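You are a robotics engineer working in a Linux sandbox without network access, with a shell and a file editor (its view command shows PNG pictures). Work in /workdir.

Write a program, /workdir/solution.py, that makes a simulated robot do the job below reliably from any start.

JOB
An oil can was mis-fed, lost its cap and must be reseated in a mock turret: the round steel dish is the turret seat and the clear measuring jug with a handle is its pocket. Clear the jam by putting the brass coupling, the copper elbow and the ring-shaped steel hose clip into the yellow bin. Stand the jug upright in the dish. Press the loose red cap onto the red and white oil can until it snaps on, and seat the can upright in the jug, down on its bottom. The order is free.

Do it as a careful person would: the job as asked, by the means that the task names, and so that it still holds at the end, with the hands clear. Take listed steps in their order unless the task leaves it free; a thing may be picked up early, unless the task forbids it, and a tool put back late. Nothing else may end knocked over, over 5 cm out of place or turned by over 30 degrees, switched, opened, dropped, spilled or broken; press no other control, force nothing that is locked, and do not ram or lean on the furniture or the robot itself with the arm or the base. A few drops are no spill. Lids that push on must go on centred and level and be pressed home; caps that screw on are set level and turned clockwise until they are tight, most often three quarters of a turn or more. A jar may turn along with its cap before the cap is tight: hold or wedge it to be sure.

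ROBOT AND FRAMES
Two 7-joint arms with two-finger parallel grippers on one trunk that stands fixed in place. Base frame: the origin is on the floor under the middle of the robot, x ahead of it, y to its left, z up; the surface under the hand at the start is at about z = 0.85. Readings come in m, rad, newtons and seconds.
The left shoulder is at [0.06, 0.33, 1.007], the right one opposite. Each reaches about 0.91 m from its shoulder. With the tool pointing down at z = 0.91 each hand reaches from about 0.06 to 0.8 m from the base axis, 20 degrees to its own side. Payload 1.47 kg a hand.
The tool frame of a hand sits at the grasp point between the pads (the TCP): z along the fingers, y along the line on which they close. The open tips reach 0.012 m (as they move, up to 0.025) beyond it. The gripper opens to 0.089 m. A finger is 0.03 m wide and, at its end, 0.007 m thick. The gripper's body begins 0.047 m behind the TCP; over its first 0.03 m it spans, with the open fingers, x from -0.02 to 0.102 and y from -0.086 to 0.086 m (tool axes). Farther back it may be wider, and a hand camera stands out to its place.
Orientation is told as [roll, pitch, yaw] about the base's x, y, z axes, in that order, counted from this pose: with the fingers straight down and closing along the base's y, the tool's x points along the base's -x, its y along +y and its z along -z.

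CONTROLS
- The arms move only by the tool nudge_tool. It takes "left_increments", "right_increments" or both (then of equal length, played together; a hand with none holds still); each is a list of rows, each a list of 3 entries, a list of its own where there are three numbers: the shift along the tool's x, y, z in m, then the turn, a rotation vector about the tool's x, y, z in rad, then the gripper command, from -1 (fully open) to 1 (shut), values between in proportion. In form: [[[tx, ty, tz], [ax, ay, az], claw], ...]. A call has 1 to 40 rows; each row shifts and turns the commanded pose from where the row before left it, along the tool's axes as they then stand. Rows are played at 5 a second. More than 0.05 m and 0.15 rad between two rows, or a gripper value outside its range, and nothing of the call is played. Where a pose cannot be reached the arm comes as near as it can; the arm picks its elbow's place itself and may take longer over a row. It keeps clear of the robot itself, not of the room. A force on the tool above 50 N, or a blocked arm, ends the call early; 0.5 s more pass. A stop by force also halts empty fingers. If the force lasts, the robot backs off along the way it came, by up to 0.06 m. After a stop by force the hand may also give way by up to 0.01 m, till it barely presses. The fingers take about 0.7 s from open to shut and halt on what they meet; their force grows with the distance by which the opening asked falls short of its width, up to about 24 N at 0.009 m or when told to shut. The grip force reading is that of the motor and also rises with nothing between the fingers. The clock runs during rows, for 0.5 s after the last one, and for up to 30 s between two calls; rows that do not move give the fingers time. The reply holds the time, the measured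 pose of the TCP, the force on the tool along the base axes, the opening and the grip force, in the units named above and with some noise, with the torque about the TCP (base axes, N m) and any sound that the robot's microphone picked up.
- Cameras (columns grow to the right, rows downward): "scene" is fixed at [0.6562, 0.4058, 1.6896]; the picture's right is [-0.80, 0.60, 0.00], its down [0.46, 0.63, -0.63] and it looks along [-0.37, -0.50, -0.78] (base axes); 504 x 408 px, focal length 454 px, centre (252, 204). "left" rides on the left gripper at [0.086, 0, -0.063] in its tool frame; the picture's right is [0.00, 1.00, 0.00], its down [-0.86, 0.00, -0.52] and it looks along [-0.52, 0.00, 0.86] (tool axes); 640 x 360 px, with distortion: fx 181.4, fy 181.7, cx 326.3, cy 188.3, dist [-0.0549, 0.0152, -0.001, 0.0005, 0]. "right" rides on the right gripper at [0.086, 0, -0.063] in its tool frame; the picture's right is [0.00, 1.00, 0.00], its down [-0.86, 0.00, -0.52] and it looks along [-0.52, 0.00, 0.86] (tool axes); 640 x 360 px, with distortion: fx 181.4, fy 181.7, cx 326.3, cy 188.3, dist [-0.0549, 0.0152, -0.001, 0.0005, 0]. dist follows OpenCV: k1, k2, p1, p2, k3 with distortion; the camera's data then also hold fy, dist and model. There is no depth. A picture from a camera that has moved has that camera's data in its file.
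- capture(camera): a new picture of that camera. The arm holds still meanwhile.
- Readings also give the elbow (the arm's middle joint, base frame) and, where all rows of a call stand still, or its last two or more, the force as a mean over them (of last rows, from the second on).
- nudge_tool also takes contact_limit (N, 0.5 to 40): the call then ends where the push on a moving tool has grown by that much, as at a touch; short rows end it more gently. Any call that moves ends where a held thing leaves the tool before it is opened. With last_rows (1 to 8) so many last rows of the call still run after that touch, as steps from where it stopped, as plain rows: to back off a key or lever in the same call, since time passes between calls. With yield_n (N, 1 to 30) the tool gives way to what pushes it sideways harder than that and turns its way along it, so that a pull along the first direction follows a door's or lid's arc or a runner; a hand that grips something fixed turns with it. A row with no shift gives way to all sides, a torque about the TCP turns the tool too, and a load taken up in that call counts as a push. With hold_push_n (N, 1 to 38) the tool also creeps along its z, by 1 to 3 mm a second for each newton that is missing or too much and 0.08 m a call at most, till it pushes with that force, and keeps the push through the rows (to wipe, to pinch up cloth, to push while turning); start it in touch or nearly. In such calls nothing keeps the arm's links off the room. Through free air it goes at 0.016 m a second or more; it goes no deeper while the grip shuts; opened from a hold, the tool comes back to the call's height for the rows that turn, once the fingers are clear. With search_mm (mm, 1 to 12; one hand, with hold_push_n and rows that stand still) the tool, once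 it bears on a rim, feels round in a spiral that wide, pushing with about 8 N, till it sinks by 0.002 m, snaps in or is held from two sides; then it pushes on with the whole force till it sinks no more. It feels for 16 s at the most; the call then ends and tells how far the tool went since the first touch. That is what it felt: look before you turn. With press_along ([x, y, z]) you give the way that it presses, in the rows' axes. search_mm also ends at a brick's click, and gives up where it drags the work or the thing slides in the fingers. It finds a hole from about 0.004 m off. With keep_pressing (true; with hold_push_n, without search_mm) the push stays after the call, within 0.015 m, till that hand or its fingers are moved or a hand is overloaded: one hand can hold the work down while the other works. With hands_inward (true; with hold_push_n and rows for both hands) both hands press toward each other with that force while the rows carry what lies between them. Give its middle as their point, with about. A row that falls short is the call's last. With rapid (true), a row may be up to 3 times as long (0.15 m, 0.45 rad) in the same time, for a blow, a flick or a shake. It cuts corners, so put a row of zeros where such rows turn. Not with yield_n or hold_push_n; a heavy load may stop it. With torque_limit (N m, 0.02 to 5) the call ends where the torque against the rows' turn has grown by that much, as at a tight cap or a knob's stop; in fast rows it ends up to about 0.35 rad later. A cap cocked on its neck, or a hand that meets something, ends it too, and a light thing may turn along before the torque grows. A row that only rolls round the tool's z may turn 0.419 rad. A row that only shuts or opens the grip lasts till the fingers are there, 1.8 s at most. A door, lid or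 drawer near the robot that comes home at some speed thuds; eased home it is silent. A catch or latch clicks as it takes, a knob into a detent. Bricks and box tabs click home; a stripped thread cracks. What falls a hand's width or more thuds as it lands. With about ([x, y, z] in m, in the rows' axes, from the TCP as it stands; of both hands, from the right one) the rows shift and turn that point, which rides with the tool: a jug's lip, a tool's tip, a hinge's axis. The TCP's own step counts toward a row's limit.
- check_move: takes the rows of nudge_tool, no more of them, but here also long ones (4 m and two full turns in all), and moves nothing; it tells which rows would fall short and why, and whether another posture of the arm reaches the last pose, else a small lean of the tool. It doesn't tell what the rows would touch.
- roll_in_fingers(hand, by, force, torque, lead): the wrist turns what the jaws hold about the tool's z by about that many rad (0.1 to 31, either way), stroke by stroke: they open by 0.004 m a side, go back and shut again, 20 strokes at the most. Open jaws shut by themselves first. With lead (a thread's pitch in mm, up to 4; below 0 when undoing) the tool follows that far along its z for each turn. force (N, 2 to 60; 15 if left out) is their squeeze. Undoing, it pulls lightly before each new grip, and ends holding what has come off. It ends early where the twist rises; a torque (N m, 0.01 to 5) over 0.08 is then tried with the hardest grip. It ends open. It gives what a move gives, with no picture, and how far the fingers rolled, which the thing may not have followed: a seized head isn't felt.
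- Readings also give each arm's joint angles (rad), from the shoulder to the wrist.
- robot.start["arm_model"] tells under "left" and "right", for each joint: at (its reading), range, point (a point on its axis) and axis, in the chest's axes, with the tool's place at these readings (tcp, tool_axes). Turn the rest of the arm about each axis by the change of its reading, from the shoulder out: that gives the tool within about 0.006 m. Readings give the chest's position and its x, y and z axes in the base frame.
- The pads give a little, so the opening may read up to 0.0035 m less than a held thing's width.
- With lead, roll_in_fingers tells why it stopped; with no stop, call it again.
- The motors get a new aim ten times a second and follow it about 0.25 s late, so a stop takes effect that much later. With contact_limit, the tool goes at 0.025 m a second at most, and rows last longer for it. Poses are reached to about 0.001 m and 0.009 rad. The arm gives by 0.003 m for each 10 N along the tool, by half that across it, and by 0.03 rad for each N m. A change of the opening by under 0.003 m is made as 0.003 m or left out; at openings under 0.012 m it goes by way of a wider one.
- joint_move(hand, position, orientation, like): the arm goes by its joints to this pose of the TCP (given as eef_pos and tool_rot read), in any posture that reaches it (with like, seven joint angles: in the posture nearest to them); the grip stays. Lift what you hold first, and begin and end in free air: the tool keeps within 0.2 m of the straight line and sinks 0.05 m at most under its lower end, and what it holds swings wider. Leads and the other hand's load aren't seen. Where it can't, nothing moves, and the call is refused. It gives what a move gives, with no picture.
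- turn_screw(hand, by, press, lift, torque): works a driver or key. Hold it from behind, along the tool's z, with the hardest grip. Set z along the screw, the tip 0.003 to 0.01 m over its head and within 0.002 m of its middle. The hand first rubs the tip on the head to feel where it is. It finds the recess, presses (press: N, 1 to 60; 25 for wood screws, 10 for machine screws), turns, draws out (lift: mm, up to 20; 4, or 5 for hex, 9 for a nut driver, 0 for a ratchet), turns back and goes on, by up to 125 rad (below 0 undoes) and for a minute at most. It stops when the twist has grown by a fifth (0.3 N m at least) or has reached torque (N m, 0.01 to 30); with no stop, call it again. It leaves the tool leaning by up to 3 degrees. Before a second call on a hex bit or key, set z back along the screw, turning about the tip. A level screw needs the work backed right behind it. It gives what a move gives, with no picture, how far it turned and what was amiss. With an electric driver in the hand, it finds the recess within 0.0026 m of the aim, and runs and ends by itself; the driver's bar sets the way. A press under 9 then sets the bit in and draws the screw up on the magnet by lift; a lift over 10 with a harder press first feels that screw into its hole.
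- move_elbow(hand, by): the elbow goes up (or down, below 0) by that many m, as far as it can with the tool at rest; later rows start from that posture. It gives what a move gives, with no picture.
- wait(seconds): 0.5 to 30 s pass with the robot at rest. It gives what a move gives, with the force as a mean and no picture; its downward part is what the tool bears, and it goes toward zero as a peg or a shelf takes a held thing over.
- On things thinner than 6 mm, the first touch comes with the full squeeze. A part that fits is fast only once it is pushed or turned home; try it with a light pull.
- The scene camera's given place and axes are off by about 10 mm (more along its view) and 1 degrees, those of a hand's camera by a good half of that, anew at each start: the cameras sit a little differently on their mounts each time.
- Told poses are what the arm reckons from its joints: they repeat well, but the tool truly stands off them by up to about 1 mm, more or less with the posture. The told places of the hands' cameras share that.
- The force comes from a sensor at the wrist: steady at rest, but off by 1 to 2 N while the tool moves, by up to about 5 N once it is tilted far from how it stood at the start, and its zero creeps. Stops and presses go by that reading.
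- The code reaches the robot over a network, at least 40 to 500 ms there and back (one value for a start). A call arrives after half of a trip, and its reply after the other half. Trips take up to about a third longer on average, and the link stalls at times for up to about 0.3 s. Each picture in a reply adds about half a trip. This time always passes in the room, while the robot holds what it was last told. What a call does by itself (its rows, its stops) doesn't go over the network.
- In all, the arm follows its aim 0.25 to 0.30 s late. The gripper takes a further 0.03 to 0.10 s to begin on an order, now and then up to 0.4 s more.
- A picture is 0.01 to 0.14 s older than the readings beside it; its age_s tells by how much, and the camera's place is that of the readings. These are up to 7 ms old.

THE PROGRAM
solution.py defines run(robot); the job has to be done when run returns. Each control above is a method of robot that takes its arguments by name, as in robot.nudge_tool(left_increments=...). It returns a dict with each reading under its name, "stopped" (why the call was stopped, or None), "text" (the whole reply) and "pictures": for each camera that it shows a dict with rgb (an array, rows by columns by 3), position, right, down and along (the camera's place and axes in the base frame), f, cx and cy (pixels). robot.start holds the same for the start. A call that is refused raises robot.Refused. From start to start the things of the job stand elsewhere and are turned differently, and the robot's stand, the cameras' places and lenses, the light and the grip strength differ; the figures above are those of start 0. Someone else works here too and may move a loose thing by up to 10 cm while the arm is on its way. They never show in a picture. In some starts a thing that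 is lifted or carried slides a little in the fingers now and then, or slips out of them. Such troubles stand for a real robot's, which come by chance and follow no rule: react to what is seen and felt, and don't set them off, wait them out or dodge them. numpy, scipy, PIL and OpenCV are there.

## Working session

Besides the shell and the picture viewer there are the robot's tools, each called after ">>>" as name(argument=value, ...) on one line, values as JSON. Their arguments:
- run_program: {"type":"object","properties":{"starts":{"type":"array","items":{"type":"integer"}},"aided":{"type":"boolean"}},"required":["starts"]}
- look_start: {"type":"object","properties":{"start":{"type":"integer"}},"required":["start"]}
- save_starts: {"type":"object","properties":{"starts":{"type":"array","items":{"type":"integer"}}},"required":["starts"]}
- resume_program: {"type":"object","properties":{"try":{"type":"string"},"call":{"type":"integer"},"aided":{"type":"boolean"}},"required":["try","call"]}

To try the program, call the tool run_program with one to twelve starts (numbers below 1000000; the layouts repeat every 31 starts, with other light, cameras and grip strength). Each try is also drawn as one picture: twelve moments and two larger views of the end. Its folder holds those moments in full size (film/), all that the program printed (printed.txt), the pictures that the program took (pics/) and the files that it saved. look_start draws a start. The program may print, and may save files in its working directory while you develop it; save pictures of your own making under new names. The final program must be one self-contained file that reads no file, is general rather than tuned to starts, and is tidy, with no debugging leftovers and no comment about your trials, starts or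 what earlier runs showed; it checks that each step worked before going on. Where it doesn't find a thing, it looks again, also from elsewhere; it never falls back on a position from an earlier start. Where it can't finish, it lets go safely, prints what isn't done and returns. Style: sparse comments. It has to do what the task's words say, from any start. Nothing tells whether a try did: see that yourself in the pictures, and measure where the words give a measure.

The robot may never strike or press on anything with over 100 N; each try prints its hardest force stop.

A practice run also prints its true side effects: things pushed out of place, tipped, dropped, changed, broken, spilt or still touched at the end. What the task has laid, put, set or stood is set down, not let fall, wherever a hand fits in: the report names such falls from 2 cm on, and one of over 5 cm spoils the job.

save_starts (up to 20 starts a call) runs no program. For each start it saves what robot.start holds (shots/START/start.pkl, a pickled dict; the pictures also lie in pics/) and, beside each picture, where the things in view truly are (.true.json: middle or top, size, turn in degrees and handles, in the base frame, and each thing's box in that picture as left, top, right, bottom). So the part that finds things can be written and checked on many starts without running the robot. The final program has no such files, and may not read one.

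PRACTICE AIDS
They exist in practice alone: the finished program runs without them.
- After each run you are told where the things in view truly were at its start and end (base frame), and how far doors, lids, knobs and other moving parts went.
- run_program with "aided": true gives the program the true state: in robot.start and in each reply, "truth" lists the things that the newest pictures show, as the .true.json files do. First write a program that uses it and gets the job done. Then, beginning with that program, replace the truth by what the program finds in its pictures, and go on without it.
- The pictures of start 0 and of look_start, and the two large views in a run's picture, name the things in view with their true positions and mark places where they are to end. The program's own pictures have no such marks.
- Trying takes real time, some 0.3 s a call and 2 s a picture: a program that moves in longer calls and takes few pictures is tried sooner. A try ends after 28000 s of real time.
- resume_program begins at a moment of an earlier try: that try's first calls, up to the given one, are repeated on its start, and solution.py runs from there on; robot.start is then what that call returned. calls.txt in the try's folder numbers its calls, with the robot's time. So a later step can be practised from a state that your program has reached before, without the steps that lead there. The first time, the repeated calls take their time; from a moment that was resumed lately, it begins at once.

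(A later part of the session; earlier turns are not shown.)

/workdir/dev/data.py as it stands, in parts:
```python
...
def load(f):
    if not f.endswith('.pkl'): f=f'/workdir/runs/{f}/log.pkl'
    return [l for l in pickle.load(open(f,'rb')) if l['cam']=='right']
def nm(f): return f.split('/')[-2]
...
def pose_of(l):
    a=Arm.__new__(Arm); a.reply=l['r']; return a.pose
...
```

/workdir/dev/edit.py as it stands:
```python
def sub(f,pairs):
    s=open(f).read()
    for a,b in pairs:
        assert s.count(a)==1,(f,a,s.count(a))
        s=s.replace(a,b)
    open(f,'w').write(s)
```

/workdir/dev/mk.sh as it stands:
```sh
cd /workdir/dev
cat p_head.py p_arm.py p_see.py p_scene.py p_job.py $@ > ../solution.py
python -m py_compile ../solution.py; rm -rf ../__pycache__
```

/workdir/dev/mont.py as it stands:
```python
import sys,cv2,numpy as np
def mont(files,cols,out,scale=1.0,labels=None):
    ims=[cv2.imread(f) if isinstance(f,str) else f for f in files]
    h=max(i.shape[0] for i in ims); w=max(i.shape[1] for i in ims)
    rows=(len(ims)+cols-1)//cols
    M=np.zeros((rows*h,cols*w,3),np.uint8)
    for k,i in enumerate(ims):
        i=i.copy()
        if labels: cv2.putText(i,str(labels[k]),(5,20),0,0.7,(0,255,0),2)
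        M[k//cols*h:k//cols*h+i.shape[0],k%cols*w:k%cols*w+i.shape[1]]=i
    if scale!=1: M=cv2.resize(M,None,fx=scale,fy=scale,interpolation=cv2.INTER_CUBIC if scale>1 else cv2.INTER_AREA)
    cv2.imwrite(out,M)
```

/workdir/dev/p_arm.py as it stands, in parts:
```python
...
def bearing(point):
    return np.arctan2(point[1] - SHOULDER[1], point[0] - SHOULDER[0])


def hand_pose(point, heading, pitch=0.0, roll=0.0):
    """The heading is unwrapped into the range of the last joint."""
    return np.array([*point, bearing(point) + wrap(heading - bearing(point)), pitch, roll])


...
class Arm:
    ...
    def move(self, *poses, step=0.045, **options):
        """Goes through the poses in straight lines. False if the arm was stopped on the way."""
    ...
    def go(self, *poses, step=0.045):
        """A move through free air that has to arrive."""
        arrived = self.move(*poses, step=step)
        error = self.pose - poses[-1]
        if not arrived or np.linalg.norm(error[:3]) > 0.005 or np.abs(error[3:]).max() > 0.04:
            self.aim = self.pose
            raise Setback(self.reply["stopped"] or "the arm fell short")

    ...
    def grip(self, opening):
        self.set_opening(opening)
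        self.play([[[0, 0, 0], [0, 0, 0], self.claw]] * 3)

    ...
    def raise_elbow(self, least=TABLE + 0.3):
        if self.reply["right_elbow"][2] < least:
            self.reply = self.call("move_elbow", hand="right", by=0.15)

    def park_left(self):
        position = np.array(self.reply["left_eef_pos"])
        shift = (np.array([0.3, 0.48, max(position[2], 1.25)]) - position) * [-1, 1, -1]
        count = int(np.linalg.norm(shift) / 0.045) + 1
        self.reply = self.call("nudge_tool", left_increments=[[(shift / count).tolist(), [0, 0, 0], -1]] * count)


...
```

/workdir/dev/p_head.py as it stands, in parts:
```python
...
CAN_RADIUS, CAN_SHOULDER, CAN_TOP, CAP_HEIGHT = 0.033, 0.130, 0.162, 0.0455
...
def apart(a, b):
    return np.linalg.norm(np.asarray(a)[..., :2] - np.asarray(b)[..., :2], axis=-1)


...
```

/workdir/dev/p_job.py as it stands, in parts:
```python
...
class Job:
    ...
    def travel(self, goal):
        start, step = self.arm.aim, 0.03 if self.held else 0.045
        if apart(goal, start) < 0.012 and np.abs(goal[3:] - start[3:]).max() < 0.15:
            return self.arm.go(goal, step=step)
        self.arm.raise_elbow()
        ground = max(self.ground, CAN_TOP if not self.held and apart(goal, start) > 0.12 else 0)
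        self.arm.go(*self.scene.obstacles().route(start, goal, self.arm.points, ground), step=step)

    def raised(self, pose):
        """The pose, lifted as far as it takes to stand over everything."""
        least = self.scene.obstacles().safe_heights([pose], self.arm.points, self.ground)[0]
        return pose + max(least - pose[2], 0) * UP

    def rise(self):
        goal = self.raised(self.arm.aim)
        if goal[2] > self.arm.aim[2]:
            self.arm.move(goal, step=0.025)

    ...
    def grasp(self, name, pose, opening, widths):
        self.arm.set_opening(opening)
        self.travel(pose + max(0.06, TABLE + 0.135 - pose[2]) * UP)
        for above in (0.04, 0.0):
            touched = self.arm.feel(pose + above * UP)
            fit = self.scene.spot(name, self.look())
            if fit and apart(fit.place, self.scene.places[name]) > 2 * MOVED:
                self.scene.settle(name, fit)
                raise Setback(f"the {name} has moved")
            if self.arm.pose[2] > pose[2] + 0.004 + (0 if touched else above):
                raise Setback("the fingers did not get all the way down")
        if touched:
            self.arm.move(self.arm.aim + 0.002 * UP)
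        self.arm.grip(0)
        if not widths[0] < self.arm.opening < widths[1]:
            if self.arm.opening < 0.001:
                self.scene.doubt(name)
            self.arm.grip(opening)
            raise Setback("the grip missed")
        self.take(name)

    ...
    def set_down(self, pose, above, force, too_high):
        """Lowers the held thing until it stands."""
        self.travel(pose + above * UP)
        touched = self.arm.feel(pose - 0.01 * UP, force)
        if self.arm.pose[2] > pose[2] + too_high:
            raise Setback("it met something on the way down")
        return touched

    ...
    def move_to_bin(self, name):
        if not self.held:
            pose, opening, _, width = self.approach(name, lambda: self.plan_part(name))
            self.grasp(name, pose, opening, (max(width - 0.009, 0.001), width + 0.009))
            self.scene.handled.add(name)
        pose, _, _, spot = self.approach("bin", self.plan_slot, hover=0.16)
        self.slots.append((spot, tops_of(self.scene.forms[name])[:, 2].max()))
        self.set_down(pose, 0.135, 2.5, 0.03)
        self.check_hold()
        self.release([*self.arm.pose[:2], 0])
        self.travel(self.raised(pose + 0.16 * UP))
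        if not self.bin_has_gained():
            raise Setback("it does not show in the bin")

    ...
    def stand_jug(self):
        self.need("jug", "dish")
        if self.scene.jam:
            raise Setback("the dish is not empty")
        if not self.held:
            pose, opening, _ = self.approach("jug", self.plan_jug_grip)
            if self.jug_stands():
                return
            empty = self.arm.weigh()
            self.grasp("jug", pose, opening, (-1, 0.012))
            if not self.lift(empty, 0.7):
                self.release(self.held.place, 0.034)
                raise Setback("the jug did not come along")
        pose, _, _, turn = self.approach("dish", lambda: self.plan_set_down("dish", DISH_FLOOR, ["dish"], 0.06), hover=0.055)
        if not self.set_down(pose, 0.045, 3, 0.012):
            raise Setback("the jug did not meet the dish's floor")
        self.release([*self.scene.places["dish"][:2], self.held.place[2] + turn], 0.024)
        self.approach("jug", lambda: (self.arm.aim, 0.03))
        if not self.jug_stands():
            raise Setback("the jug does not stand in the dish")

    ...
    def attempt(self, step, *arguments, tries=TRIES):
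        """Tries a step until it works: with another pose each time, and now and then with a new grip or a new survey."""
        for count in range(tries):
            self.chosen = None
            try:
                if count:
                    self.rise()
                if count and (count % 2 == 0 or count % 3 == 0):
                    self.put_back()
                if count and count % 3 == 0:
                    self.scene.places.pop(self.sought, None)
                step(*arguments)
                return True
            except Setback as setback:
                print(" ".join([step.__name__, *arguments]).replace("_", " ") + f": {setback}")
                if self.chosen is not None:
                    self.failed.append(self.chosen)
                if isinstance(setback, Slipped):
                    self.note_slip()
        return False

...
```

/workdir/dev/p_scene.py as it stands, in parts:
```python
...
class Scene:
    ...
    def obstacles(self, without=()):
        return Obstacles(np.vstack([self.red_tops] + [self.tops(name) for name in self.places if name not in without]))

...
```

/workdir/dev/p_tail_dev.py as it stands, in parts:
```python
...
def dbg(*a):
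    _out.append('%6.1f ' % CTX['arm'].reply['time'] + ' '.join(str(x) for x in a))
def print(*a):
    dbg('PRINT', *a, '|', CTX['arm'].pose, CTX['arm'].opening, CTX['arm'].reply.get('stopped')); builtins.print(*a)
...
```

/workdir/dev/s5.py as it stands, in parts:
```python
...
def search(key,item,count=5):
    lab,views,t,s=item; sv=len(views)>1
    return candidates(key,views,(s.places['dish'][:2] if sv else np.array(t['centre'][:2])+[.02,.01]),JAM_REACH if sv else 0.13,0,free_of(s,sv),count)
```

```bash
cd /workdir/dev; cat data.py | head -40; python - <<'E'
from data import *
np.set_printoptions(precision=3,suppress=True,linewidth=200)
L=load('/workdir/runs/020_start52/log.pkl')
for i in (9,29,34,38,47,48,49,82,122,123,126,127,130,131,139,142,143,144,145,148):
    r=L[i]['r']; print(i,r['time'],np.array(r['right_eef_pos']),np.array(r['right_joint angles']),np.array(r['right_elbow']))
print(L[131]['r'].keys())
import pickle,glob
s=pickle.load(open(glob.glob('/workdir/shots/*/start.pkl')[0],'rb')); print([j['range'] for j in s['arm_model']['right']['joints']] if 'joints' in s['arm_model']['right'] else s['arm_model']['right'])
E
```

```text
import pickle,glob,sys,time,os
sys.path.insert(0,'/workdir/dev')
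from mont import mont
for _f in ('p_head','p_arm','p_see','p_scene','p_job'): exec(open(f'/workdir/dev/{_f}.py').read())
_a=open('/workdir/dev/p_tail_dev.py').read(); exec(_a[:_a.index('LOG, _out')])
np.set_printoptions(precision=4,suppress=True,linewidth=200)
FILES=sorted(glob.glob('/workdir/runs/00[678]_start*/log.pkl'))
FILES=[f for f in FILES if f.split('/')[-2] not in ('006_start1','007_start20')]
def load(f):
    if not f.endswith('.pkl'): f=f'/workdir/runs/{f}/log.pkl'
    return [l for l in pickle.load(open(f,'rb')) if l['cam']=='right']
def nm(f): return f.split('/')[-2]
def truth_of(L):
    p={}
    for l in L: p.update(true_places(l['truth']))
    return p
CAL=pickle.load(open('/workdir/dev/cals.pkl','rb'))
def pose_of(l):
    a=Arm.__new__(Arm); a.reply=l['r']; return a.pose
def view_of(l,mount=None,load=None):
    return View(l['pic'],np.r_[l['mount'] if mount is None else mount,-1.1][:7],hand_outline(pose_of(l),l['r']['right_width'],l.get('load',[]) if load is None else load))
9 62.9 [ 0.338 -0.45   1.154] [ 0.117 -0.588 -0.33   1.995 -0.183  1.703  0.222] [-0.058 -0.361  1.278]
29 211.9 [ 0.398 -0.136  0.982] [ 0.255 -0.284  0.243  2.283  0.077  1.134  1.995] [ 0.025 -0.326  1.303]
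34 249.7 [ 0.382 -0.239  0.987] [ 0.312 -1.059  0.028  3.081 -0.677  0.401  0.904] [-0.159 -0.399  1.196]
38 265.1 [ 0.387 -0.248  0.986] [ 0.572 -1.159 -0.607  3.079 -1.031  0.421  0.565] [-0.135 -0.491  1.164]
47 310.6 [ 0.418 -0.285  0.983] [ 2.529  0.487 -2.501  2.361  0.302  1.192 -2.051] [-0.004 -0.247  1.286]
48 324.9 [ 0.329 -0.267  0.983] [ 2.299  1.339 -1.922  2.416  0.325  1.496  1.445] [-0.09  -0.087  1.092]
49 329.4 [ 0.261 -0.297  0.988] [ 3.068  2.061 -2.14   3.021  0.524  1.454  0.621] [-0.208 -0.266  0.894]
82 483.6 [ 0.398 -0.194  0.987] [ 1.895  1.546 -2.08   2.143  0.86   1.794  1.051] [ 0.01  -0.038  1.04 ]
122 690.5 [ 0.261 -0.297  0.988] [ 3.063  2.058 -2.154  3.019  0.52   1.456  0.621] [-0.208 -0.265  0.895]
123 702.7 [ 0.433 -0.284  1.02 ] [ 2.51   0.447 -2.506  2.231  0.269  1.288 -2.36 ] [ 0.007 -0.252  1.289]
126 716.6 [0.405 0.148 1.14 ] [ 1.559  0.89  -1.655  0.89   1.094  1.986  0.81 ] [ 0.115 -0.106  1.195]
127 722.3 [0.434 0.087 1.028] [ 1.827  1.025 -1.754  1.51   1.086  1.726  0.499] [ 0.048 -0.079  1.167]
130 734.9 [0.489 0.103 0.988] [ 1.628  1.08  -1.623  1.365  1.161  1.676  0.499] [ 0.098 -0.07   1.147]
131 746.4 [ 0.374 -0.264  1.056] [ 2.016  1.    -2.367  2.248  0.707  1.717 -0.257] [-0.004 -0.11   1.197]
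139 798.7 [0.476 0.13  1.061] [ 1.41   0.707 -1.065  1.079  0.651  1.609  0.738] [ 0.139 -0.13   1.213]
142 817.8 [ 0.391 -0.267  1.053] [ 2.51   0.616 -2.557  2.239  0.379  1.456 -0.241] [-0.031 -0.228  1.271]
143 831.6 [ 0.35  -0.252  1.055] [ 2.534  0.834 -2.583  2.353  0.457  1.508  0.51 ] [-0.078 -0.2    1.237]
144 845.1 [ 0.409 -0.266  1.055] [ 2.466  0.538 -2.508  2.171  0.363  1.459 -0.478] [-0.009 -0.235  1.28 ]
145 861.9 [ 0.318 -0.093  0.974] [ 2.77   0.74  -2.229  2.386  0.583  1.307 -0.562] [-0.087 -0.228  1.245]
148 875.7 [ 0.456 -0.061  1.091] [ 2.087  0.213 -1.635  1.682  0.211  1.471 -0.353] [ 0.077 -0.253  1.294]
dict_keys(['stopped', 'time', 'left_eef_pos', 'left_tool_rot', 'left_force', 'left_moment', 'left_width', 'left_gripper_force', 'left_joint angles', 'left_elbow', 'right_eef_pos', 'right_tool_rot', 'right_force', 'right_moment', 'right_width', 'right_gripper_force', 'right_joint angles', 'right_elbow', "right joints allow a turn about the tool's z of", 'chest position', 'chest axes'])
{'at': [1.33448, -0.49899, -0.50405, 1.45264, -0.27367, 2.11726, -2.40349], 'range': [[-3.05433, 3.05433], [-2.02458, 2.05949], [-3.05433, 3.05433], [-0.05236, 3.15905], [-3.05433, 3.05433], [-1.65806, 3.10669], [-3.05433, 3.05433]], 'point': [[0.06, -0.33, 0.0], [0.06, -0.33, 0.0], [0.0272, -0.4663, 0.2573], [0.0613, -0.433, 0.2793], [0.2631, -0.2777, 0.521], [0.2631, -0.2777, 0.521], [0.3193, -0.2265, 0.424]], 'axis': [[0.0, 0.0, 1.0], [-0.9722, 0.2342, 0.0], [-0.1121, -0.4653, 0.878], [-0.752, 0.6173, 0.2312], [0.6319, 0.5751, 0.5196], [-0.6732, 0.7395, 0.0003], [-0.0002, 0.0001, -1.0]], 'slides': [False, False, False, False, False, False, False], 'tcp': [0.3193, -0.2265, 0.2742], 'tool_axes': [[-1.0, -0.0005, 0.0002], [-0.0005, 1.0, 0.0001], [-0.0002, 0.0001,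 -1.0]]}
```

```bash
cd /workdir/dev; cat > p_tail_x.py <<'E'


def run(robot):
    np.set_printoptions(precision=4, suppress=True)
    arm = Arm(robot); arm.park_left()
    def show(tag):
        print(tag, 'pose', arm.pose, 'aim', arm.aim, '| stopped:', arm.reply['stopped'], '|', [l for l in arm.reply['text'].splitlines() if 'short' in l or 'command' in l or 'reach' in l])
    home = hand_pose((0.45, -0.33, 1.2), 0.0)
    arm.move(home); show('home')
    for x in (0.70, 0.72, 0.75, 0.85):
        arm.move(hand_pose((x, -0.33, 1.2), 0.0)); show('far %.2f' % x)
        arm.move(home); show('back')
        arm.aim = arm.pose
        arm.move(home); show('resync')
    arm.move(hand_pose((0.45, -0.33, 1.2), 3.5 - 6.283) + [0,0,0,-0.6,0,0]); show('twist')
    arm.move(home); show('back')
    print(arm.reply['text'])
E
sh mk.sh p_tail_x.py
```

```text
(no output)
```

>>> run_program(starts=[0], aided=true)

```text
start 0: the program ran to its end; ended at 52 s after 16 calls; force stops 0; side effects: none; picture: runs/021_start0/film.png
truly, at the start (base frame, m): fluxed brass coupling middle [0.335, -0.354, 0.878], turned -1.0 degrees; parts bin middle [0.42, -0.51, 0.912], turned 90.0 degrees; copper elbow middle [0.335, -0.296, 0.876], turned -1.0 degrees; hose clip middle [0.514, -0.246, 0.856], turned -6.0 degrees; measuring jug middle [0.463, 0.091, 0.922], turned -24.0 degrees; steel parts dish middle [0.335, -0.324, 0.871], turned -1.0 degrees; penetrating oil can middle [0.566, -0.147, 0.931], turned 155.0 degrees; lid middle [0.36, -0.05, 0.873], turned 0.0 degrees; copper pipe offcut middle [0.402, -0.485, 0.862], turned 3.0 degrees; copper pipe offcut middle [0.39, -0.517, 0.862], turned 0.0 degrees; copper pipe offcut middle [0.402, -0.537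, 0.862], turned -3.0 degrees; washing-up liquid middle [0.67, -0.01, 0.962], turned -90.0 degrees
truly, at the end (base frame, m): fluxed brass coupling middle [0.335, -0.354, 0.878], turned -1.0 degrees; parts bin middle [0.42, -0.51, 0.912], turned 90.0 degrees; copper elbow middle [0.335, -0.296, 0.876], turned -1.0 degrees; hose clip middle [0.514, -0.246, 0.856], turned -6.0 degrees; measuring jug middle [0.463, 0.091, 0.922], turned -24.0 degrees; steel parts dish middle [0.335, -0.324, 0.871], turned -1.0 degrees; penetrating oil can middle [0.566, -0.147, 0.931], turned 155.0 degrees; copper pipe offcut middle [0.402, -0.485, 0.862], turned 3.0 degrees; copper pipe offcut middle [0.39, -0.517, 0.862], turned 0.0 degrees; copper pipe offcut middle [0.402, -0.537, 0.862], turned -3.0 degrees; kitchen scale tare button middle [0.384, 0.375, 0.869], slid to -0.0 (shut 0.0, open 0.002); kitchen scale middle [0.47, 0.43, 0.859], turned -90.0 degrees; lid middle [0.36, -0.05, 0.873], turned 0.0 degrees; lab beaker middle [0.748, -0.22, 0.897], turned 0.0 degrees
truly, parts that move: kitchen scale tare button slides from 0 (shut) to 2 (open) mm: -0 at the start, -0 to -0 on the way, -0 at the end
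6132 -0.3307  1.1984  0.0036 -0.002  -0.002 ] aim [ 0.72 -0.33  1.2   0.    0.    0.  ] | stopped: None | ['right hand out of reach, approached as far as the arm can: row 4 (row 4: the arm is stretched; short by 0.017 m and 0.0 rad)']
back pose [ 0.344  -0.3299  1.1989  0.0016 -0.003  -0.    ] aim [ 0.45 -0.33  1.2   0.    0.    0.  ] | stopped: None | []
resync pose [ 0.4489 -0.3308  1.2002  0.0026 -0.002   0.002 ] aim [ 0.45 -0.33  1.2   0.    0.    0.  ] | stopped: None | []
far 0.75 pose [ 0.6131 -0.3317  1.1994 -0.0016  0.002   0.    ] aim [ 0.75 -0.33  1.2   0.    0.    0.  ] | stopped: None | ['right hand out of reach, approached as far as the arm can: row 4 (row 4: the arm is stretched; short by 0.007 m and 0.0 rad)']
back pose [ 0.314  -0.3305  1.2001 -0.0036 -0.002   0.002 ] aim [ 0.45 -0.33  1.2   0.    0.    0.  ] | stopped: None | []
resync pose [ 0.4487 -0.3303  1.1993 -0.0016  0.     -0.004 ] aim [ 0.45 -0.33  1.2   0.    0.    0.  ] | stopped: None | []
far 0.85 pose [ 0.6144 -0.3304  1.1996  0.0036  0.006  -0.002 ] aim [ 0.85 -0.33  1.2   0.    0.    0.  ] | stopped: None | ['right hand out of reach, approached as far as the arm can: row 4 (row 4: the arm is stretched; short by 0.012 m and 0.0 rad)']
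back pose [ 0.2152 -0.3313  1.1985  0.0036  0.006   0.    ] aim [ 0.45 -0.33  1.2   0.    0.    0.  ] | stopped: None | []
resync pose [ 0.4496 -0.3307  1.1986  0.0036  0.      0.    ] aim [ 0.45 -0.33  1.2   0.    0.    0.  ] | stopped: None | []
twist pose [ 0.4489 -0.3315  1.198  -3.3886  0.005  -0.002 ] aim [ 0.45  -0.33   1.2   -3.383  0.     0.   ] | stopped: None | []
back pose [ 0.4488 -0.3308  1.1988 -0.0006 -0.002  -0.004 ] aim [ 0.45 -0.33  1.2   0.    0.    0.  ] | stopped: None | []
time: 52.0
left_eef_pos: [0.3006, 0.4796, 1.25]
left_tool_rot: [0.0, 0.0, 0.0]
left_force: [0.2, -0.2, 0.1]
left_moment: [0.03, 0.03, 0.0]
left_width: 0.0888
left_gripper_force: 0.0
left_joint angles: [1.133, -0.876, -0.607, 1.548, -0.613, 2.272, -2.852]
left_elbow: [0.0028, 0.5222, 1.2283]
right_eef_pos: [0.4488, -0.3308, 1.1988]
right_tool_rot: [0.004, -0.002, 3.141]
right_force: [0.3, 0.3, -0.1]
right_moment: [-0.06, 0.04, -0.01]
right_width: 0.0888
right_gripper_force: 0.1
right_joint angles: [-0.677, -0.248, 0.541, 1.581, 0.126, 1.773, -0.124]
right_elbow: [0.055, -0.291, 1.3019]
right joints allow a turn about the tool's z of: [4.014, -2.967]
chest position: [-0.0001, 0.0001, 1.007]
chest axes: [[1.0, 0.0, 0.0], [0.0, 1.0, 0.0], [0.0, 0.0, 1.0]]
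```

```bash
cd /workdir/runs; for s in 35 37 41 50; do echo == $s; grep -v -e 'n7' -e fit_cap 020_start$s/dbg.txt | grep -B4 -A2 PRINT | cut -c1-230 | grep -v Done | head -48; done
```

```text
== 35
  77.0   choose [ 0.568  -0.2612  0.8776  0.6109  0.8378  0.    ]
  83.4   find clip n1 pic 11 2.14 [ 0.5729 -0.2627  1.9199] err -2.0 -1.2 8 0.54 0.52
  83.4   touch [ 0.5742 -0.2638  0.9255] [0.0, -0.2, -0.4]
  86.4   find clip n1 pic 12 2.11 [ 0.5729 -0.2627  1.9199] err -2.1 -1.2 8 0.62 0.47
  86.4 PRINT clear clip: the fingers did not get all the way down | [ 0.5742 -0.2638  0.9255  0.6104  0.8471 -0.0126] 0.0643 stopped in row 5 (right hand): the arm was blocked (forearm on something outside); the commanded pose is 
  89.0   choose [ 0.568  -0.2612  0.8776  0.6109  0.8378  0.    ]
  91.2   find clip n1 pic 13 2.26 [ 0.5752 -0.2621  2.0944] err 0.3 -0.6 18 0.50 0.46
  91.2   choose [ 0.5679 -0.2623  0.8776  0.7854  0.8378  0.    ]
  97.6   find clip n1 pic 14 2.07 [ 0.5733 -0.263   1.9199] err -1.6 -1.5 8 0.50 0.49
  97.6   touch [ 0.5728 -0.2615  0.9104] [0.1, -0.3, -0.4]
 100.0   find clip n1 pic 15 2.08 [ 0.5733 -0.263   1.9199] err -1.6 -1.5 8 0.49 0.34
 100.0 PRINT clear clip: the fingers did not get all the way down | [ 0.5728 -0.2615  0.9104  0.7888  0.8483 -0.0218] 0.0643 stopped in row 6 (right hand): the arm was blocked (forearm on something outside); the commanded pose is 
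 102.4   choose [ 0.5766 -0.2671  0.8792  1.8326  0.6283  0.    ]
 105.7   find clip n1 pic 16 1.93 [ 0.5762 -0.2621  1.9199] err 1.3 -0.6 8 0.77 0.52
--
 186.0   find dish n1 pic 26 2.30 [ 0.3899 -0.2566  0.    ] err -1.1 0.4 0 0.55 0.53
 186.0   find coupling n1 pic 26 2.23 [ 0.3796 -0.2851  2.81  ] err -1.4 -0.1 178 1.11 0.69 0.67 0.57
 186.0   choose [ 0.3733 -0.2829  0.8963 -0.3316  0.8378  0.    ]
 192.6   find coupling n1 pic 27 2.13 [ 0.3795 -0.2847  2.81  ] err -1.5 0.3 178 0.82 0.71 0.60 0.47
 192.6 PRINT clear coupling: the fingers did not get all the way down | [ 0.3725 -0.2833  0.9447 -0.3301  0.834  -0.0013] 0.0415 None
 194.5   choose [ 0.3733 -0.2829  0.8963 -0.3316  0.8378  0.    ]
 197.8 PRINT clear coupling: the arm fell short | [ 0.3353 -0.2708  0.9955 -0.3301  0.838  -0.0013] 0.0415 None
 197.8   choose [ 0.3796 -0.2851  0.8932 -0.3316  0.      0.    ]
 201.4   find dish n1 pic 28 2.19 [ 0.3915 -0.2566  0.    ] err 0.5 0.4 0 0.57 0.41
--
 210.0   find coupling n1 pic 30 0.68 [ 0.3902 -0.2882  2.8798] err 9.2 -3.2 -176 0.63 0.62 0.59 0.52
 212.1 take coupling 0.0307
 212.1   choose [ 0.4751 -0.4689  0.8866  1.5708  0.2269  0.    ]
 212.1   STOP stopped in row 5 (right hand): the held thing left the tool; the commanded pose is now the measured one
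 214.2 PRINT clear coupling: it slipped out of the fingers | [ 0.3823 -0.2863  0.9941 -0.2896  0.002   0.003 ] 0.0 stopped in row 5 (right hand): the held thing left the tool; the commanded pose is now the measured one
 239.2   choose [ 0.382  -0.279   0.8932 -0.2967  0.      0.    ]
 250.7   find dish n1 pic 38 1.95 [ 0.3916 -0.2565  0.    ] err 0.6 0.5 0 0.60 0.47
--
 371.4   touch [ 0.3905 -0.2566  1.0228] [-0.2, -0.2, -2.4]
 378.9 set_down True [0.0012 0.0008 0.     0.     0.     0.    ]
 383.8   find cap n1 pic 54 1.70 [ 0.3864 -0.2534  0.    ] err -2.6 3.6 0 1.01 0.25 0.25 0.25
 383.8 STEP stand_clear
== 37
 103.9   choose [ 0.4881 -0.1671  0.8783 -0.0033  0.8378  0.    ]
 110.3   find standing_clip n1 pic 13 1.21 [ 0.5163 -0.2283  3.3336] err 2.8 -5.7 -96 0.81S 0.74 0.73 0.68S 0.46
 110.3   choose [ 0.5145 -0.2345  0.878   1.7628  0.8378  0.    ]
 110.3   STOP stopped in row 18 (right hand): the arm was blocked (forearm on something outside); the commanded pose is now the measured one
 116.2 PRINT clear clip: stopped in row 18 (right hand): the arm was blocked (forearm on something outside); the commanded pose is now the measured one | [ 0.531  -0.3141  1.0397  1.7623  0.8143 -0.022 ] 0.0644 stopped in row 18 (
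 116.2   choose [ 0.5105 -0.2295  0.8802  0.192   0.6283  0.    ]
 121.8   find standing_clip n1 pic 14 1.15 [ 0.5168 -0.2257  3.4732] err 3.2 -3.1 -88 1.06S 0.93S 0.68 0.63 0.50
--
 362.6   touch [ 0.346  -0.3178  1.0235] [0.1, 0.5, -2.3]
 370.0 set_down True [ 0.0011 -0.0002  0.0004  0.      0.      0.    ]
 374.6   find cap n1 pic 45 1.69 [ 0.3432 -0.3207  0.    ] err -2.8 -3.7 0 1.07 0.85 0.25 0.25
 374.6 STEP stand_clear
== 41
 217.1 new_in_bin 2534
 217.1 STEP clear coupling
 217.1   choose [ 0.3255 -0.3392  0.8963 -2.6529  0.8378  0.    ]
 217.1   STOP stopped in row 31 (right hand): the arm was blocked (forearm on something outside); the commanded pose is now the measured one
 224.8 PRINT clear coupling: stopped in row 31 (right hand): the arm was blocked (forearm on something outside); the commanded pose is now the measured one | [ 0.3945 -0.3023  1.049  -2.6521  0.831  -0.0013] 0.0409 stopped in row 
 224.8   choose [ 0.3255 -0.3392  0.8963 -2.6529  0.8378  0.    ]
 224.8   STOP stopped in row 2 (right hand): the arm was blocked (forearm on something outside); the commanded pose is now the measured one
 225.9 PRINT clear coupling: stopped in row 2 (right hand): the arm was blocked (forearm on something outside); the commanded pose is now the measured one | [ 0.3951 -0.3022  1.0367 -2.6513  0.826  -0.0034] 0.0409 stopped in row 2
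 225.9   choose [ 0.3196 -0.3423  0.8932  0.4887  0.      0.    ]
 239.4   find dish n1 pic 32 1.71 [ 0.3337 -0.3677  0.    ] err -0.3 -0.7 0 0.47 0.41
--
 366.4   touch [ 0.332  -0.3701  1.0261] [0.4, 0.0, -2.4]
 373.8 set_down True [ 0.0008 -0.0023 -0.0004 -0.0004  0.004   0.0037]
 378.2   find cap n1 pic 49 1.59 [ 0.3333 -0.3734  0.    ] err 0.3 -2.4 0 0.79 0.58 0.57 0.41
 378.2 STEP stand_clear
== 50
 226.6 set_down True [-0.0003 -0.0005 -0.0023 -0.0022  0.0041  0.    ]
 236.1   find bin n1 pic 30 2.01 [ 0.4184 -0.5052  0.    ] err -1.6 -0.2 0 1.53 1.27
 236.1 new_in_bin 2345
 236.1 STEP clear coupling
 236.1 PRINT clear coupling: it is out of reach | [ 0.3847 -0.4904  1.1552 -0.4576  0.      0.    ] 0.0202 None
 236.1 PRINT clear coupling: it is out of reach | [ 0.3847 -0.4904  1.1552 -0.4576  0.      0.    ] 0.0202 None
 236.1   choose [ 0.3154 -0.2523  0.8932  0.6283  0.      0.    ]
 240.6   find dish n1 pic 31 1.31 [ 0.3313 -0.2757  0.    ] err -0.7 0.3 0 0.42 0.39
--
 357.5   touch [ 0.3334 -0.2732  1.0227] [-0.1, 0.3, -2.3]
 365.0 set_down True [ 0.0001 -0.0007 -0.0001 -0.002   0.      0.001 ]
 369.9   find cap n1 pic 47 1.70 [ 0.3315 -0.2775  0.    ] err -1.5 -3.5 0 1.06 0.47 0.46 0.25
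 369.9 STEP stand_clear
```

```bash
cd /workdir/dev; python - <<'E'
from data import *
import re,collections
C=collections.Counter()
for f in sorted(glob.glob('/workdir/runs/01[0-7]_start*/dbg.txt')):
    step=None; last=None
    for l in open(f):
        if 'STEP' in l: step=' '.join(l.split()[2:])
        m=re.search(r'choose \[(.*)\]',l)
        if m: last=np.array(m[1].split(),float)
        if ' take ' in l and last is not None and last[4]>0.3:
            C[(step,int(round(np.degrees(last[4]))),int(round(np.degrees(last[3]-bearing(last))/30)*30))]+=1
        if 'blocked' in l and 'STOP' in l: print(nm(f),l[:140])
for k in sorted(C): print(k,C[k])
E
sed -n 1,60p /workdir/runs/020_start37/dbg.txt | cut -c1-170 | grep -v n7
```

```text
012_start25   51.0   STOP stopped in row 38 (right hand): the arm was blocked (forearm on something outside); the commanded pose is now the measured one
012_start25   67.7   STOP stopped in row 2 (right hand): the arm was blocked (upper arm on something outside); the commanded pose is now the measured on
012_start25   71.1   STOP stopped in row 2 (right hand): the arm was blocked; the commanded pose is now the measured one

012_start25   74.6   STOP stopped in row 5 (right hand): the arm was blocked (upper arm on something outside); the commanded pose is now the measured on
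012_start25   77.2   STOP stopped in row 2 (right hand): the arm was blocked; the commanded pose is now the measured one

012_start25   79.6   STOP stopped in row 2 (right hand): the arm was blocked (upper arm on something outside); the commanded pose is now the measured on
012_start25   81.9   STOP stopped in row 2 (right hand): the arm was blocked; the commanded pose is now the measured one

('cap_can', 23, -30) 1
('cap_can', 24, -120) 1
('cap_can', 24, -90) 2
('cap_can', 24, -60) 1
('cap_can', 24, -30) 4
('cap_can', 24, 0) 1
('cap_can', 36, -120) 1
('cap_can', 36, -90) 1
('clear clip', 24, -120) 1
('clear clip', 24, 30) 1
('clear clip', 36, -60) 2
('clear clip', 36, 90) 1
('clear clip', 36, 120) 1
('clear clip', 48, -120) 3
('clear elbow', 24, -120) 1
('step', 48, -120) 1
('step', 48, -90) 1
('step', 48, -60) 1
('step', 48, -30) 2
('step', 48, 0) 2
('step', 48, 60) 1
('step', 48, 90) 2
('step', 48, 150) 1
   0.0 STEP get_bearings
  32.7   fit_mount [7] 136
  32.7 mount [-0.0008  0.0026  0.0056  0.0027 -0.0123  0.0043 -0.9372]
  47.8   find cap n1 pic 7 1.68 [ 0.3601 -0.0499  0.    ] err 0.1 0.1 0 1.01 0.97
  47.8   fit_cap (2,) {} [ 0.359  -0.0492  0.85  ] [-1.1234  0.7156  0.    ] 21 true [ 0.36 -0.05  0.  ]
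  54.3   find cap n1 pic 8 1.71 [ 0.3599 -0.049   0.    ] err -0.1 1.0 0 1.16 0.97
  54.3   fit_cap (2,) {} [ 0.3605 -0.0509  0.85  ] [ 0.5919 -1.9106  0.    ] 20 true [ 0.36 -0.05  0.  ]
  54.3   fit_mount [9] 186
  54.3 mount [-0.0018  0.0033  0.003   0.0029 -0.0071  0.0063 -0.8832]
  54.3 STEP clear clip
  69.4   find bin n1 pic 9 2.17 [ 0.3759 -0.5551  1.6581] err -0.1 -0.1 0 1.81 1.31
  69.4   choose [ 0.5235 -0.4074  0.8776 -1.5708  0.8378  0.    ]
  76.7   find clip n1 pic 10 1.72 [ 0.529  -0.411   3.1416] err -0.5 1.3 3 0.54 0.38
  76.7   choose [ 0.5228 -0.4072  0.8776 -1.309   0.8378  0.    ]
  84.2   find clip n1 pic 11 1.90 [ 0.5295 -0.4095  3.1416] err -0.1 2.9 3 0.36 0.32
  87.0   find clip n1 pic 12 1.79 [ 0.5291 -0.4094  3.1416] err -0.5 2.9 3 0.43 0.40
  88.9 take clip 0.0511
  90.5   choose [ 0.5301 -0.2449  0.8791 -1.3322 -0.733   0.    ]
  95.1   touch [ 0.5298 -0.2435  0.877 ] [-1.0, 0.5, 1.9]
 103.9 STOOD clip [ 0.4942 -0.1671 -0.0033]
 103.9   choose [ 0.4881 -0.1671  0.8783 -0.0033  0.8378  0.    ]
 110.3   find standing_clip n1 pic 13 1.21 [ 0.5163 -0.2283  3.3336] err 2.8 -5.7 -96 0.81S 0.74 0.73 0.68S 0.46
 110.3   choose [ 0.5145 -0.2345  0.878   1.7628  0.8378  0.    ]
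 110.3   STOP stopped in row 18 (right hand): the arm was blocked (forearm on something outside); the commanded pose is now the measured one
 116.2 PRINT clear clip: stopped in row 18 (right hand): the arm was blocked (forearm on something outside); the commanded pose is now the measured one | [ 0.531  -0.3141
 116.2   choose [ 0.5105 -0.2295  0.8802  0.192   0.6283  0.    ]
 121.8   find standing_clip n1 pic 14 1.15 [ 0.5168 -0.2257  3.4732] err 3.2 -3.1 -88 1.06S 0.93S 0.68 0.63 0.50
 121.8   choose [ 0.5112 -0.2277  0.8802  0.3316  0.6283  0.    ]
 127.6   find standing_clip n1 pic 15 1.24 [ 0.5174 -0.2248  3.4732] err 3.8 -2.2 -88 0.99S 0.79S 0.55 0.49 0.44
 130.5   find standing_clip n1 pic 16 1.06 [ 0.5209 -0.2233  3.4034] err 7.3 -0.6 -93 0.98S 0.75S 0.65 0.52 0.45
 132.7 take clip 0.009
 132.7   choose [ 0.4039 -0.5025  0.8868  0.0873  0.2269  0.    ]
 138.1   find bin n1 pic 17 1.78 [ 0.3957 -0.5483  1.7279] err -0.3 -0.3 0 1.37 1.33
 138.1   choose [ 0.42   -0.4938  0.8868  0.1571  0.2269  0.    ]
 140.1   find bin n1 pic 18 1.68 [ 0.3956 -0.5487  1.7279] err -0.4 -0.7 0 1.20 1.20
 140.1   choose [ 0.4199 -0.4942  0.8868  0.1571  0.2269  0.    ]
 141.6   touch [ 0.4198 -0.4944  0.8869] [0.5, -0.2, 0.1]
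 148.2 set_down True [-0.0001 -0.0002  0.0001 -0.0009 -0.0019 -0.0019]
 156.2   find bin n1 pic 19 2.13 [ 0.3967 -0.5477  1.7279] err 0.7 0.3 0 1.82 1.36
```

```bash
cd /workdir/dev; python - <<'E'
from data import *
rows=[]
for f in sorted(glob.glob('/workdir/runs/01[3-9]_start*/log.pkl')+glob.glob('/workdir/runs/020_start*/log.pkl')):
    try: L=load(f)
    except Exception as e: print(f,e); continue
    for i,l in enumerate(L):
        p=pose_of(l); e=l['r']['right_elbow']
        if e[2]<1.13: print(nm(f),i,'t',l['r']['time'],'pose',p[:3],'pitch %d twist %d'%(np.degrees(p[4]),np.degrees(p[3]-bearing(p))),'elbow',np.array(e),l['tag'])
E
```

```text
013_start37 17 t 125.7 pose [ 0.3402 -0.5187  1.045 ] pitch 12 twist -142 elbow [ 0.2799 -0.157   1.109 ]  bin
013_start37 18 t 137.9 pose [ 0.3401 -0.5174  1.0459] pitch 12 twist -141 elbow [ 0.276  -0.1531  1.1119]  bin
013_start56 14 t 112.0 pose [ 0.4641 -0.2661  0.9827] pitch 0 twist -103 elbow [ 0.1089 -0.061   1.1251]  dish coupling elbow
013_start56 25 t 205.2 pose [0.4254 0.0555 1.0257] pitch 0 twist -98 elbow [ 0.032  -0.0582  1.1239]  jug
013_start58 28 t 155.7 pose [ 0.2037 -0.1717  0.9826] pitch 0 twist -3 elbow [-0.1889 -0.187   1.084 ]  clip
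013_start58 71 t 391.6 pose [ 0.3092 -0.2394  0.9796] pitch 0 twist -29 elbow [-0.0781 -0.096   1.1291]  dish coupling elbow
017_start1 46 t 278.2 pose [ 0.4734 -0.166   0.9853] pitch 22 twist 89 elbow [ 0.226  -0.5579  1.1037] near_coupling
017_start3 16 t 107.5 pose [ 0.6428 -0.2849  0.9858] pitch 48 twist 90 elbow [ 0.2378 -0.5369  1.1261]  clip
017_start4 32 t 204.2 pose [ 0.3747 -0.285   0.9866] pitch 48 twist -25 elbow [-0.1983 -0.19    1.056 ]  dish coupling
017_start4 46 t 274.2 pose [ 0.3682 -0.23    0.9806] pitch 0 twist -90 elbow [ 0.048  -0.035   1.0441] near_coupling
018_start10 23 t 143.9 pose [ 0.4123 -0.3711  0.9855] pitch 22 twist 58 elbow [-0.0341 -0.5932  1.1109] near_clip
018_start24 22 t 134.5 pose [ 0.2964 -0.1349  0.9836] pitch 11 twist -32 elbow [-0.1608 -0.158   1.1089] near_clip
019_start32 23 t 172.5 pose [ 0.242  -0.1522  0.9885] pitch 48 twist -44 elbow [-0.166  -0.506   1.0898]  dish coupling
019_start32 27 t 213.1 pose [ 0.4764 -0.253   0.9871] pitch 48 twist 139 elbow [ 0.2738 -0.527   1.069 ]  coupling
019_start32 32 t 255.5 pose [0.2631 0.1383 1.1395] pitch 0 twist -54 elbow [ 0.03   -0.0539  1.1128]  jug
019_start35 21 t 143.3 pose [ 0.4258 -0.1911  0.9801] pitch 0 twist -129 elbow [ 0.05   -0.0469  1.099 ]  dish coupling elbow
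019_start35 26 t 182.3 pose [ 0.3378 -0.2717  0.987 ] pitch 47 twist -30 elbow [-0.2108 -0.2159  0.96  ]  dish coupling
019_start37 10 t 71.4 pose [ 0.5037 -0.3169  0.9842] pitch 48 twist -76 elbow [ 0.0581 -0.035   1.045 ]  clip
019_start37 18 t 141.8 pose [ 0.288  -0.3608  0.9802] pitch 0 twist 56 elbow [-0.065  -0.5719  1.1258]  dish coupling elbow
019_start37 23 t 190.9 pose [ 0.2982 -0.2366  0.9873] pitch 48 twist -60 elbow [-0.2288 -0.2759  1.056 ]  dish coupling
019_start50 14 t 120.3 pose [ 0.2988 -0.2512  0.9793] pitch 0 twist -71 elbow [-0.0521 -0.067   1.0881]  dish coupling elbow
019_start52 26 t 184.1 pose [ 0.3977 -0.1356  0.9808] pitch 0 twist -117 elbow [ 0.0401 -0.0348  1.04  ]  dish coupling elbow
019_start52 31 t 223.2 pose [ 0.382  -0.2385  0.9869] pitch 48 twist -17 elbow [-0.198  -0.1888  1.0552]  dish coupling
019_start52 32 t 226.2 pose [ 0.3793 -0.2372  0.9721] pitch 48 twist -15 elbow [-0.2021 -0.2     1.06  ]  coupling
019_start52 33 t 227.5 pose [ 0.3793 -0.2372  0.9722] pitch 48 twist -15 elbow [-0.2021 -0.2     1.06  ]  coupling
019_start52 73 t 509.3 pose [ 0.3986 -0.4212  1.0473] pitch 12 twist 20 elbow [-0.012  -0.5932  1.1269]  bin
020_start35 16 t 105.7 pose [ 0.5916 -0.3278  0.9827] pitch 36 twist 104 elbow [ 0.2168 -0.5511  1.1299]  clip
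020_start35 21 t 146.7 pose [ 0.4261 -0.1912  0.9817] pitch 0 twist -129 elbow [ 0.053  -0.047   1.0981]  dish coupling elbow
020_start35 26 t 186.0 pose [ 0.3363 -0.2714  0.9869] pitch 48 twist -30 elbow [-0.213  -0.2212  0.9609]  dish coupling
020_start36 48 t 325.4 pose [0.3542 0.092  1.0269] pitch 0 twist -102 elbow [-0.0101 -0.052   1.0881]  jug
020_start36 49 t 328.8 pose [0.3546 0.0922 0.9868] pitch 0 twist -102 elbow [-0.021  -0.05    1.0649]  jug
020_start37 10 t 76.7 pose [ 0.5289 -0.3025  1.0115] pitch 48 twist -93 elbow [ 0.1231 -0.045   1.064 ]  clip
020_start37 25 t 208.1 pose [ 0.2977 -0.2356  0.9863] pitch 48 twist -60 elbow [-0.227 -0.286  1.072]  dish coupling
020_start41 21 t 136.1 pose [ 0.4633 -0.2029  0.9841] pitch 0 twist -122 elbow [ 0.0809 -0.0582  1.1249]  clip
020_start41 37 t 279.9 pose [0.3982 0.1923 1.0604] pitch 0 twist -137 elbow [ 0.119  -0.0521  1.096 ]  jug
020_start41 40 t 303.0 pose [ 0.275  -0.3762  1.0521] pitch 0 twist -67 elbow [-0.0571 -0.582   1.114 ]  dish
020_start50 21 t 152.9 pose [ 0.4751 -0.2228  0.9865] pitch 12 twist -117 elbow [ 0.1079 -0.0479  1.0911]  clip
020_start50 26 t 194.5 pose [ 0.2976 -0.2515  0.981 ] pitch 0 twist -70 elbow [-0.08   -0.0941  1.1221]  dish coupling elbow
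020_start52 48 t 324.9 pose [ 0.3285 -0.2674  0.9831] pitch 48 twist -104 elbow [-0.0898 -0.0869  1.0919]  coupling
020_start52 49 t 329.4 pose [ 0.2611 -0.2974  0.9877] pitch 48 twist -49 elbow [-0.208  -0.2661  0.894 ]  coupling
020_start52 66 t 408.8 pose [ 0.4247 -0.1965  0.9834] pitch 0 twist -140 elbow [ 0.0729 -0.0389  1.0679]  dish coupling
020_start52 82 t 483.6 pose [ 0.3979 -0.1937  0.9871] pitch 23 twist -107 elbow [ 0.0102 -0.038   1.04  ]  dish coupling
020_start52 94 t 534.6 pose [ 0.421  -0.2838  0.9828] pitch 0 twist 107 elbow [ 0.1749 -0.592   1.0889]  dish coupling
020_start52 96 t 553.0 pose [ 0.2543 -0.2996  0.9832] pitch 48 twist -48 elbow [-0.1519 -0.513   1.1081]  coupling
020_start52 97 t 560.4 pose [ 0.3594 -0.275   0.9833] pitch 24 twist 27 elbow [ 0.0549 -0.6269  0.9941]  dish coupling
020_start52 121 t 685.7 pose [ 0.3282 -0.2671  0.9843] pitch 47 twist -105 elbow [-0.09   -0.0889  1.097 ]  coupling
020_start52 122 t 690.5 pose [ 0.2607 -0.2973  0.9882] pitch 47 twist -49 elbow [-0.208 -0.265  0.895]  coupling
```

```bash
cd /workdir/dev; python - <<'E'
from edit import sub
sub('p_job.py',[('''        self.arm.raise_elbow()
        ground = max(self.ground, CAN_TOP if not self.held and apart(goal, start) > 0.12 else 0)
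        self.arm.go(*self.scene.obstacles().route(start, goal, self.arm.points, ground), step=step)
''','''        ground = max(self.ground, CAN_TOP if not self.held and apart(goal, start) > 0.12 else 0)
        route = self.scene.obstacles().route(start, goal, self.arm.points, ground)
        # The elbow sinks as the hand turns, so a long turn goes in legs.
        for leg in np.array_split(route, int(abs(goal[3] - start[3]) / 1.2) + 1):
            self.arm.raise_elbow()
            self.arm.go(*leg, step=step)
'''),
('''            self.grasp(name, pose, opening, (max(width - 0.009, 0.001), width + 0.009))
            self.scene.handled.add(name)
''','''            self.grasp(name, pose, opening, (max(width - 0.009, 0.001), width + 0.009))
'''),
('''        self.arm.grip(0)
        if not widths[0]''','''        self.scene.handled.add(name)
        self.arm.grip(0)
        if not widths[0]'''),
('''                if count:
                    self.rise()
''','''                if count:
                    self.rise()
                    self.arm.aim = self.arm.pose
'''),
('''["dish"], 0.06), hover=0.055)
        if not self.set_down(pose, 0.045, 3, 0.012):''','''["dish"], 0.07), hover=0.065)
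        if not self.set_down(pose, 0.06, 3, 0.012):'''),
])
E
sh mk.sh p_tail_dev.py p_tail_edge3.py
```

```text
(no output)
```

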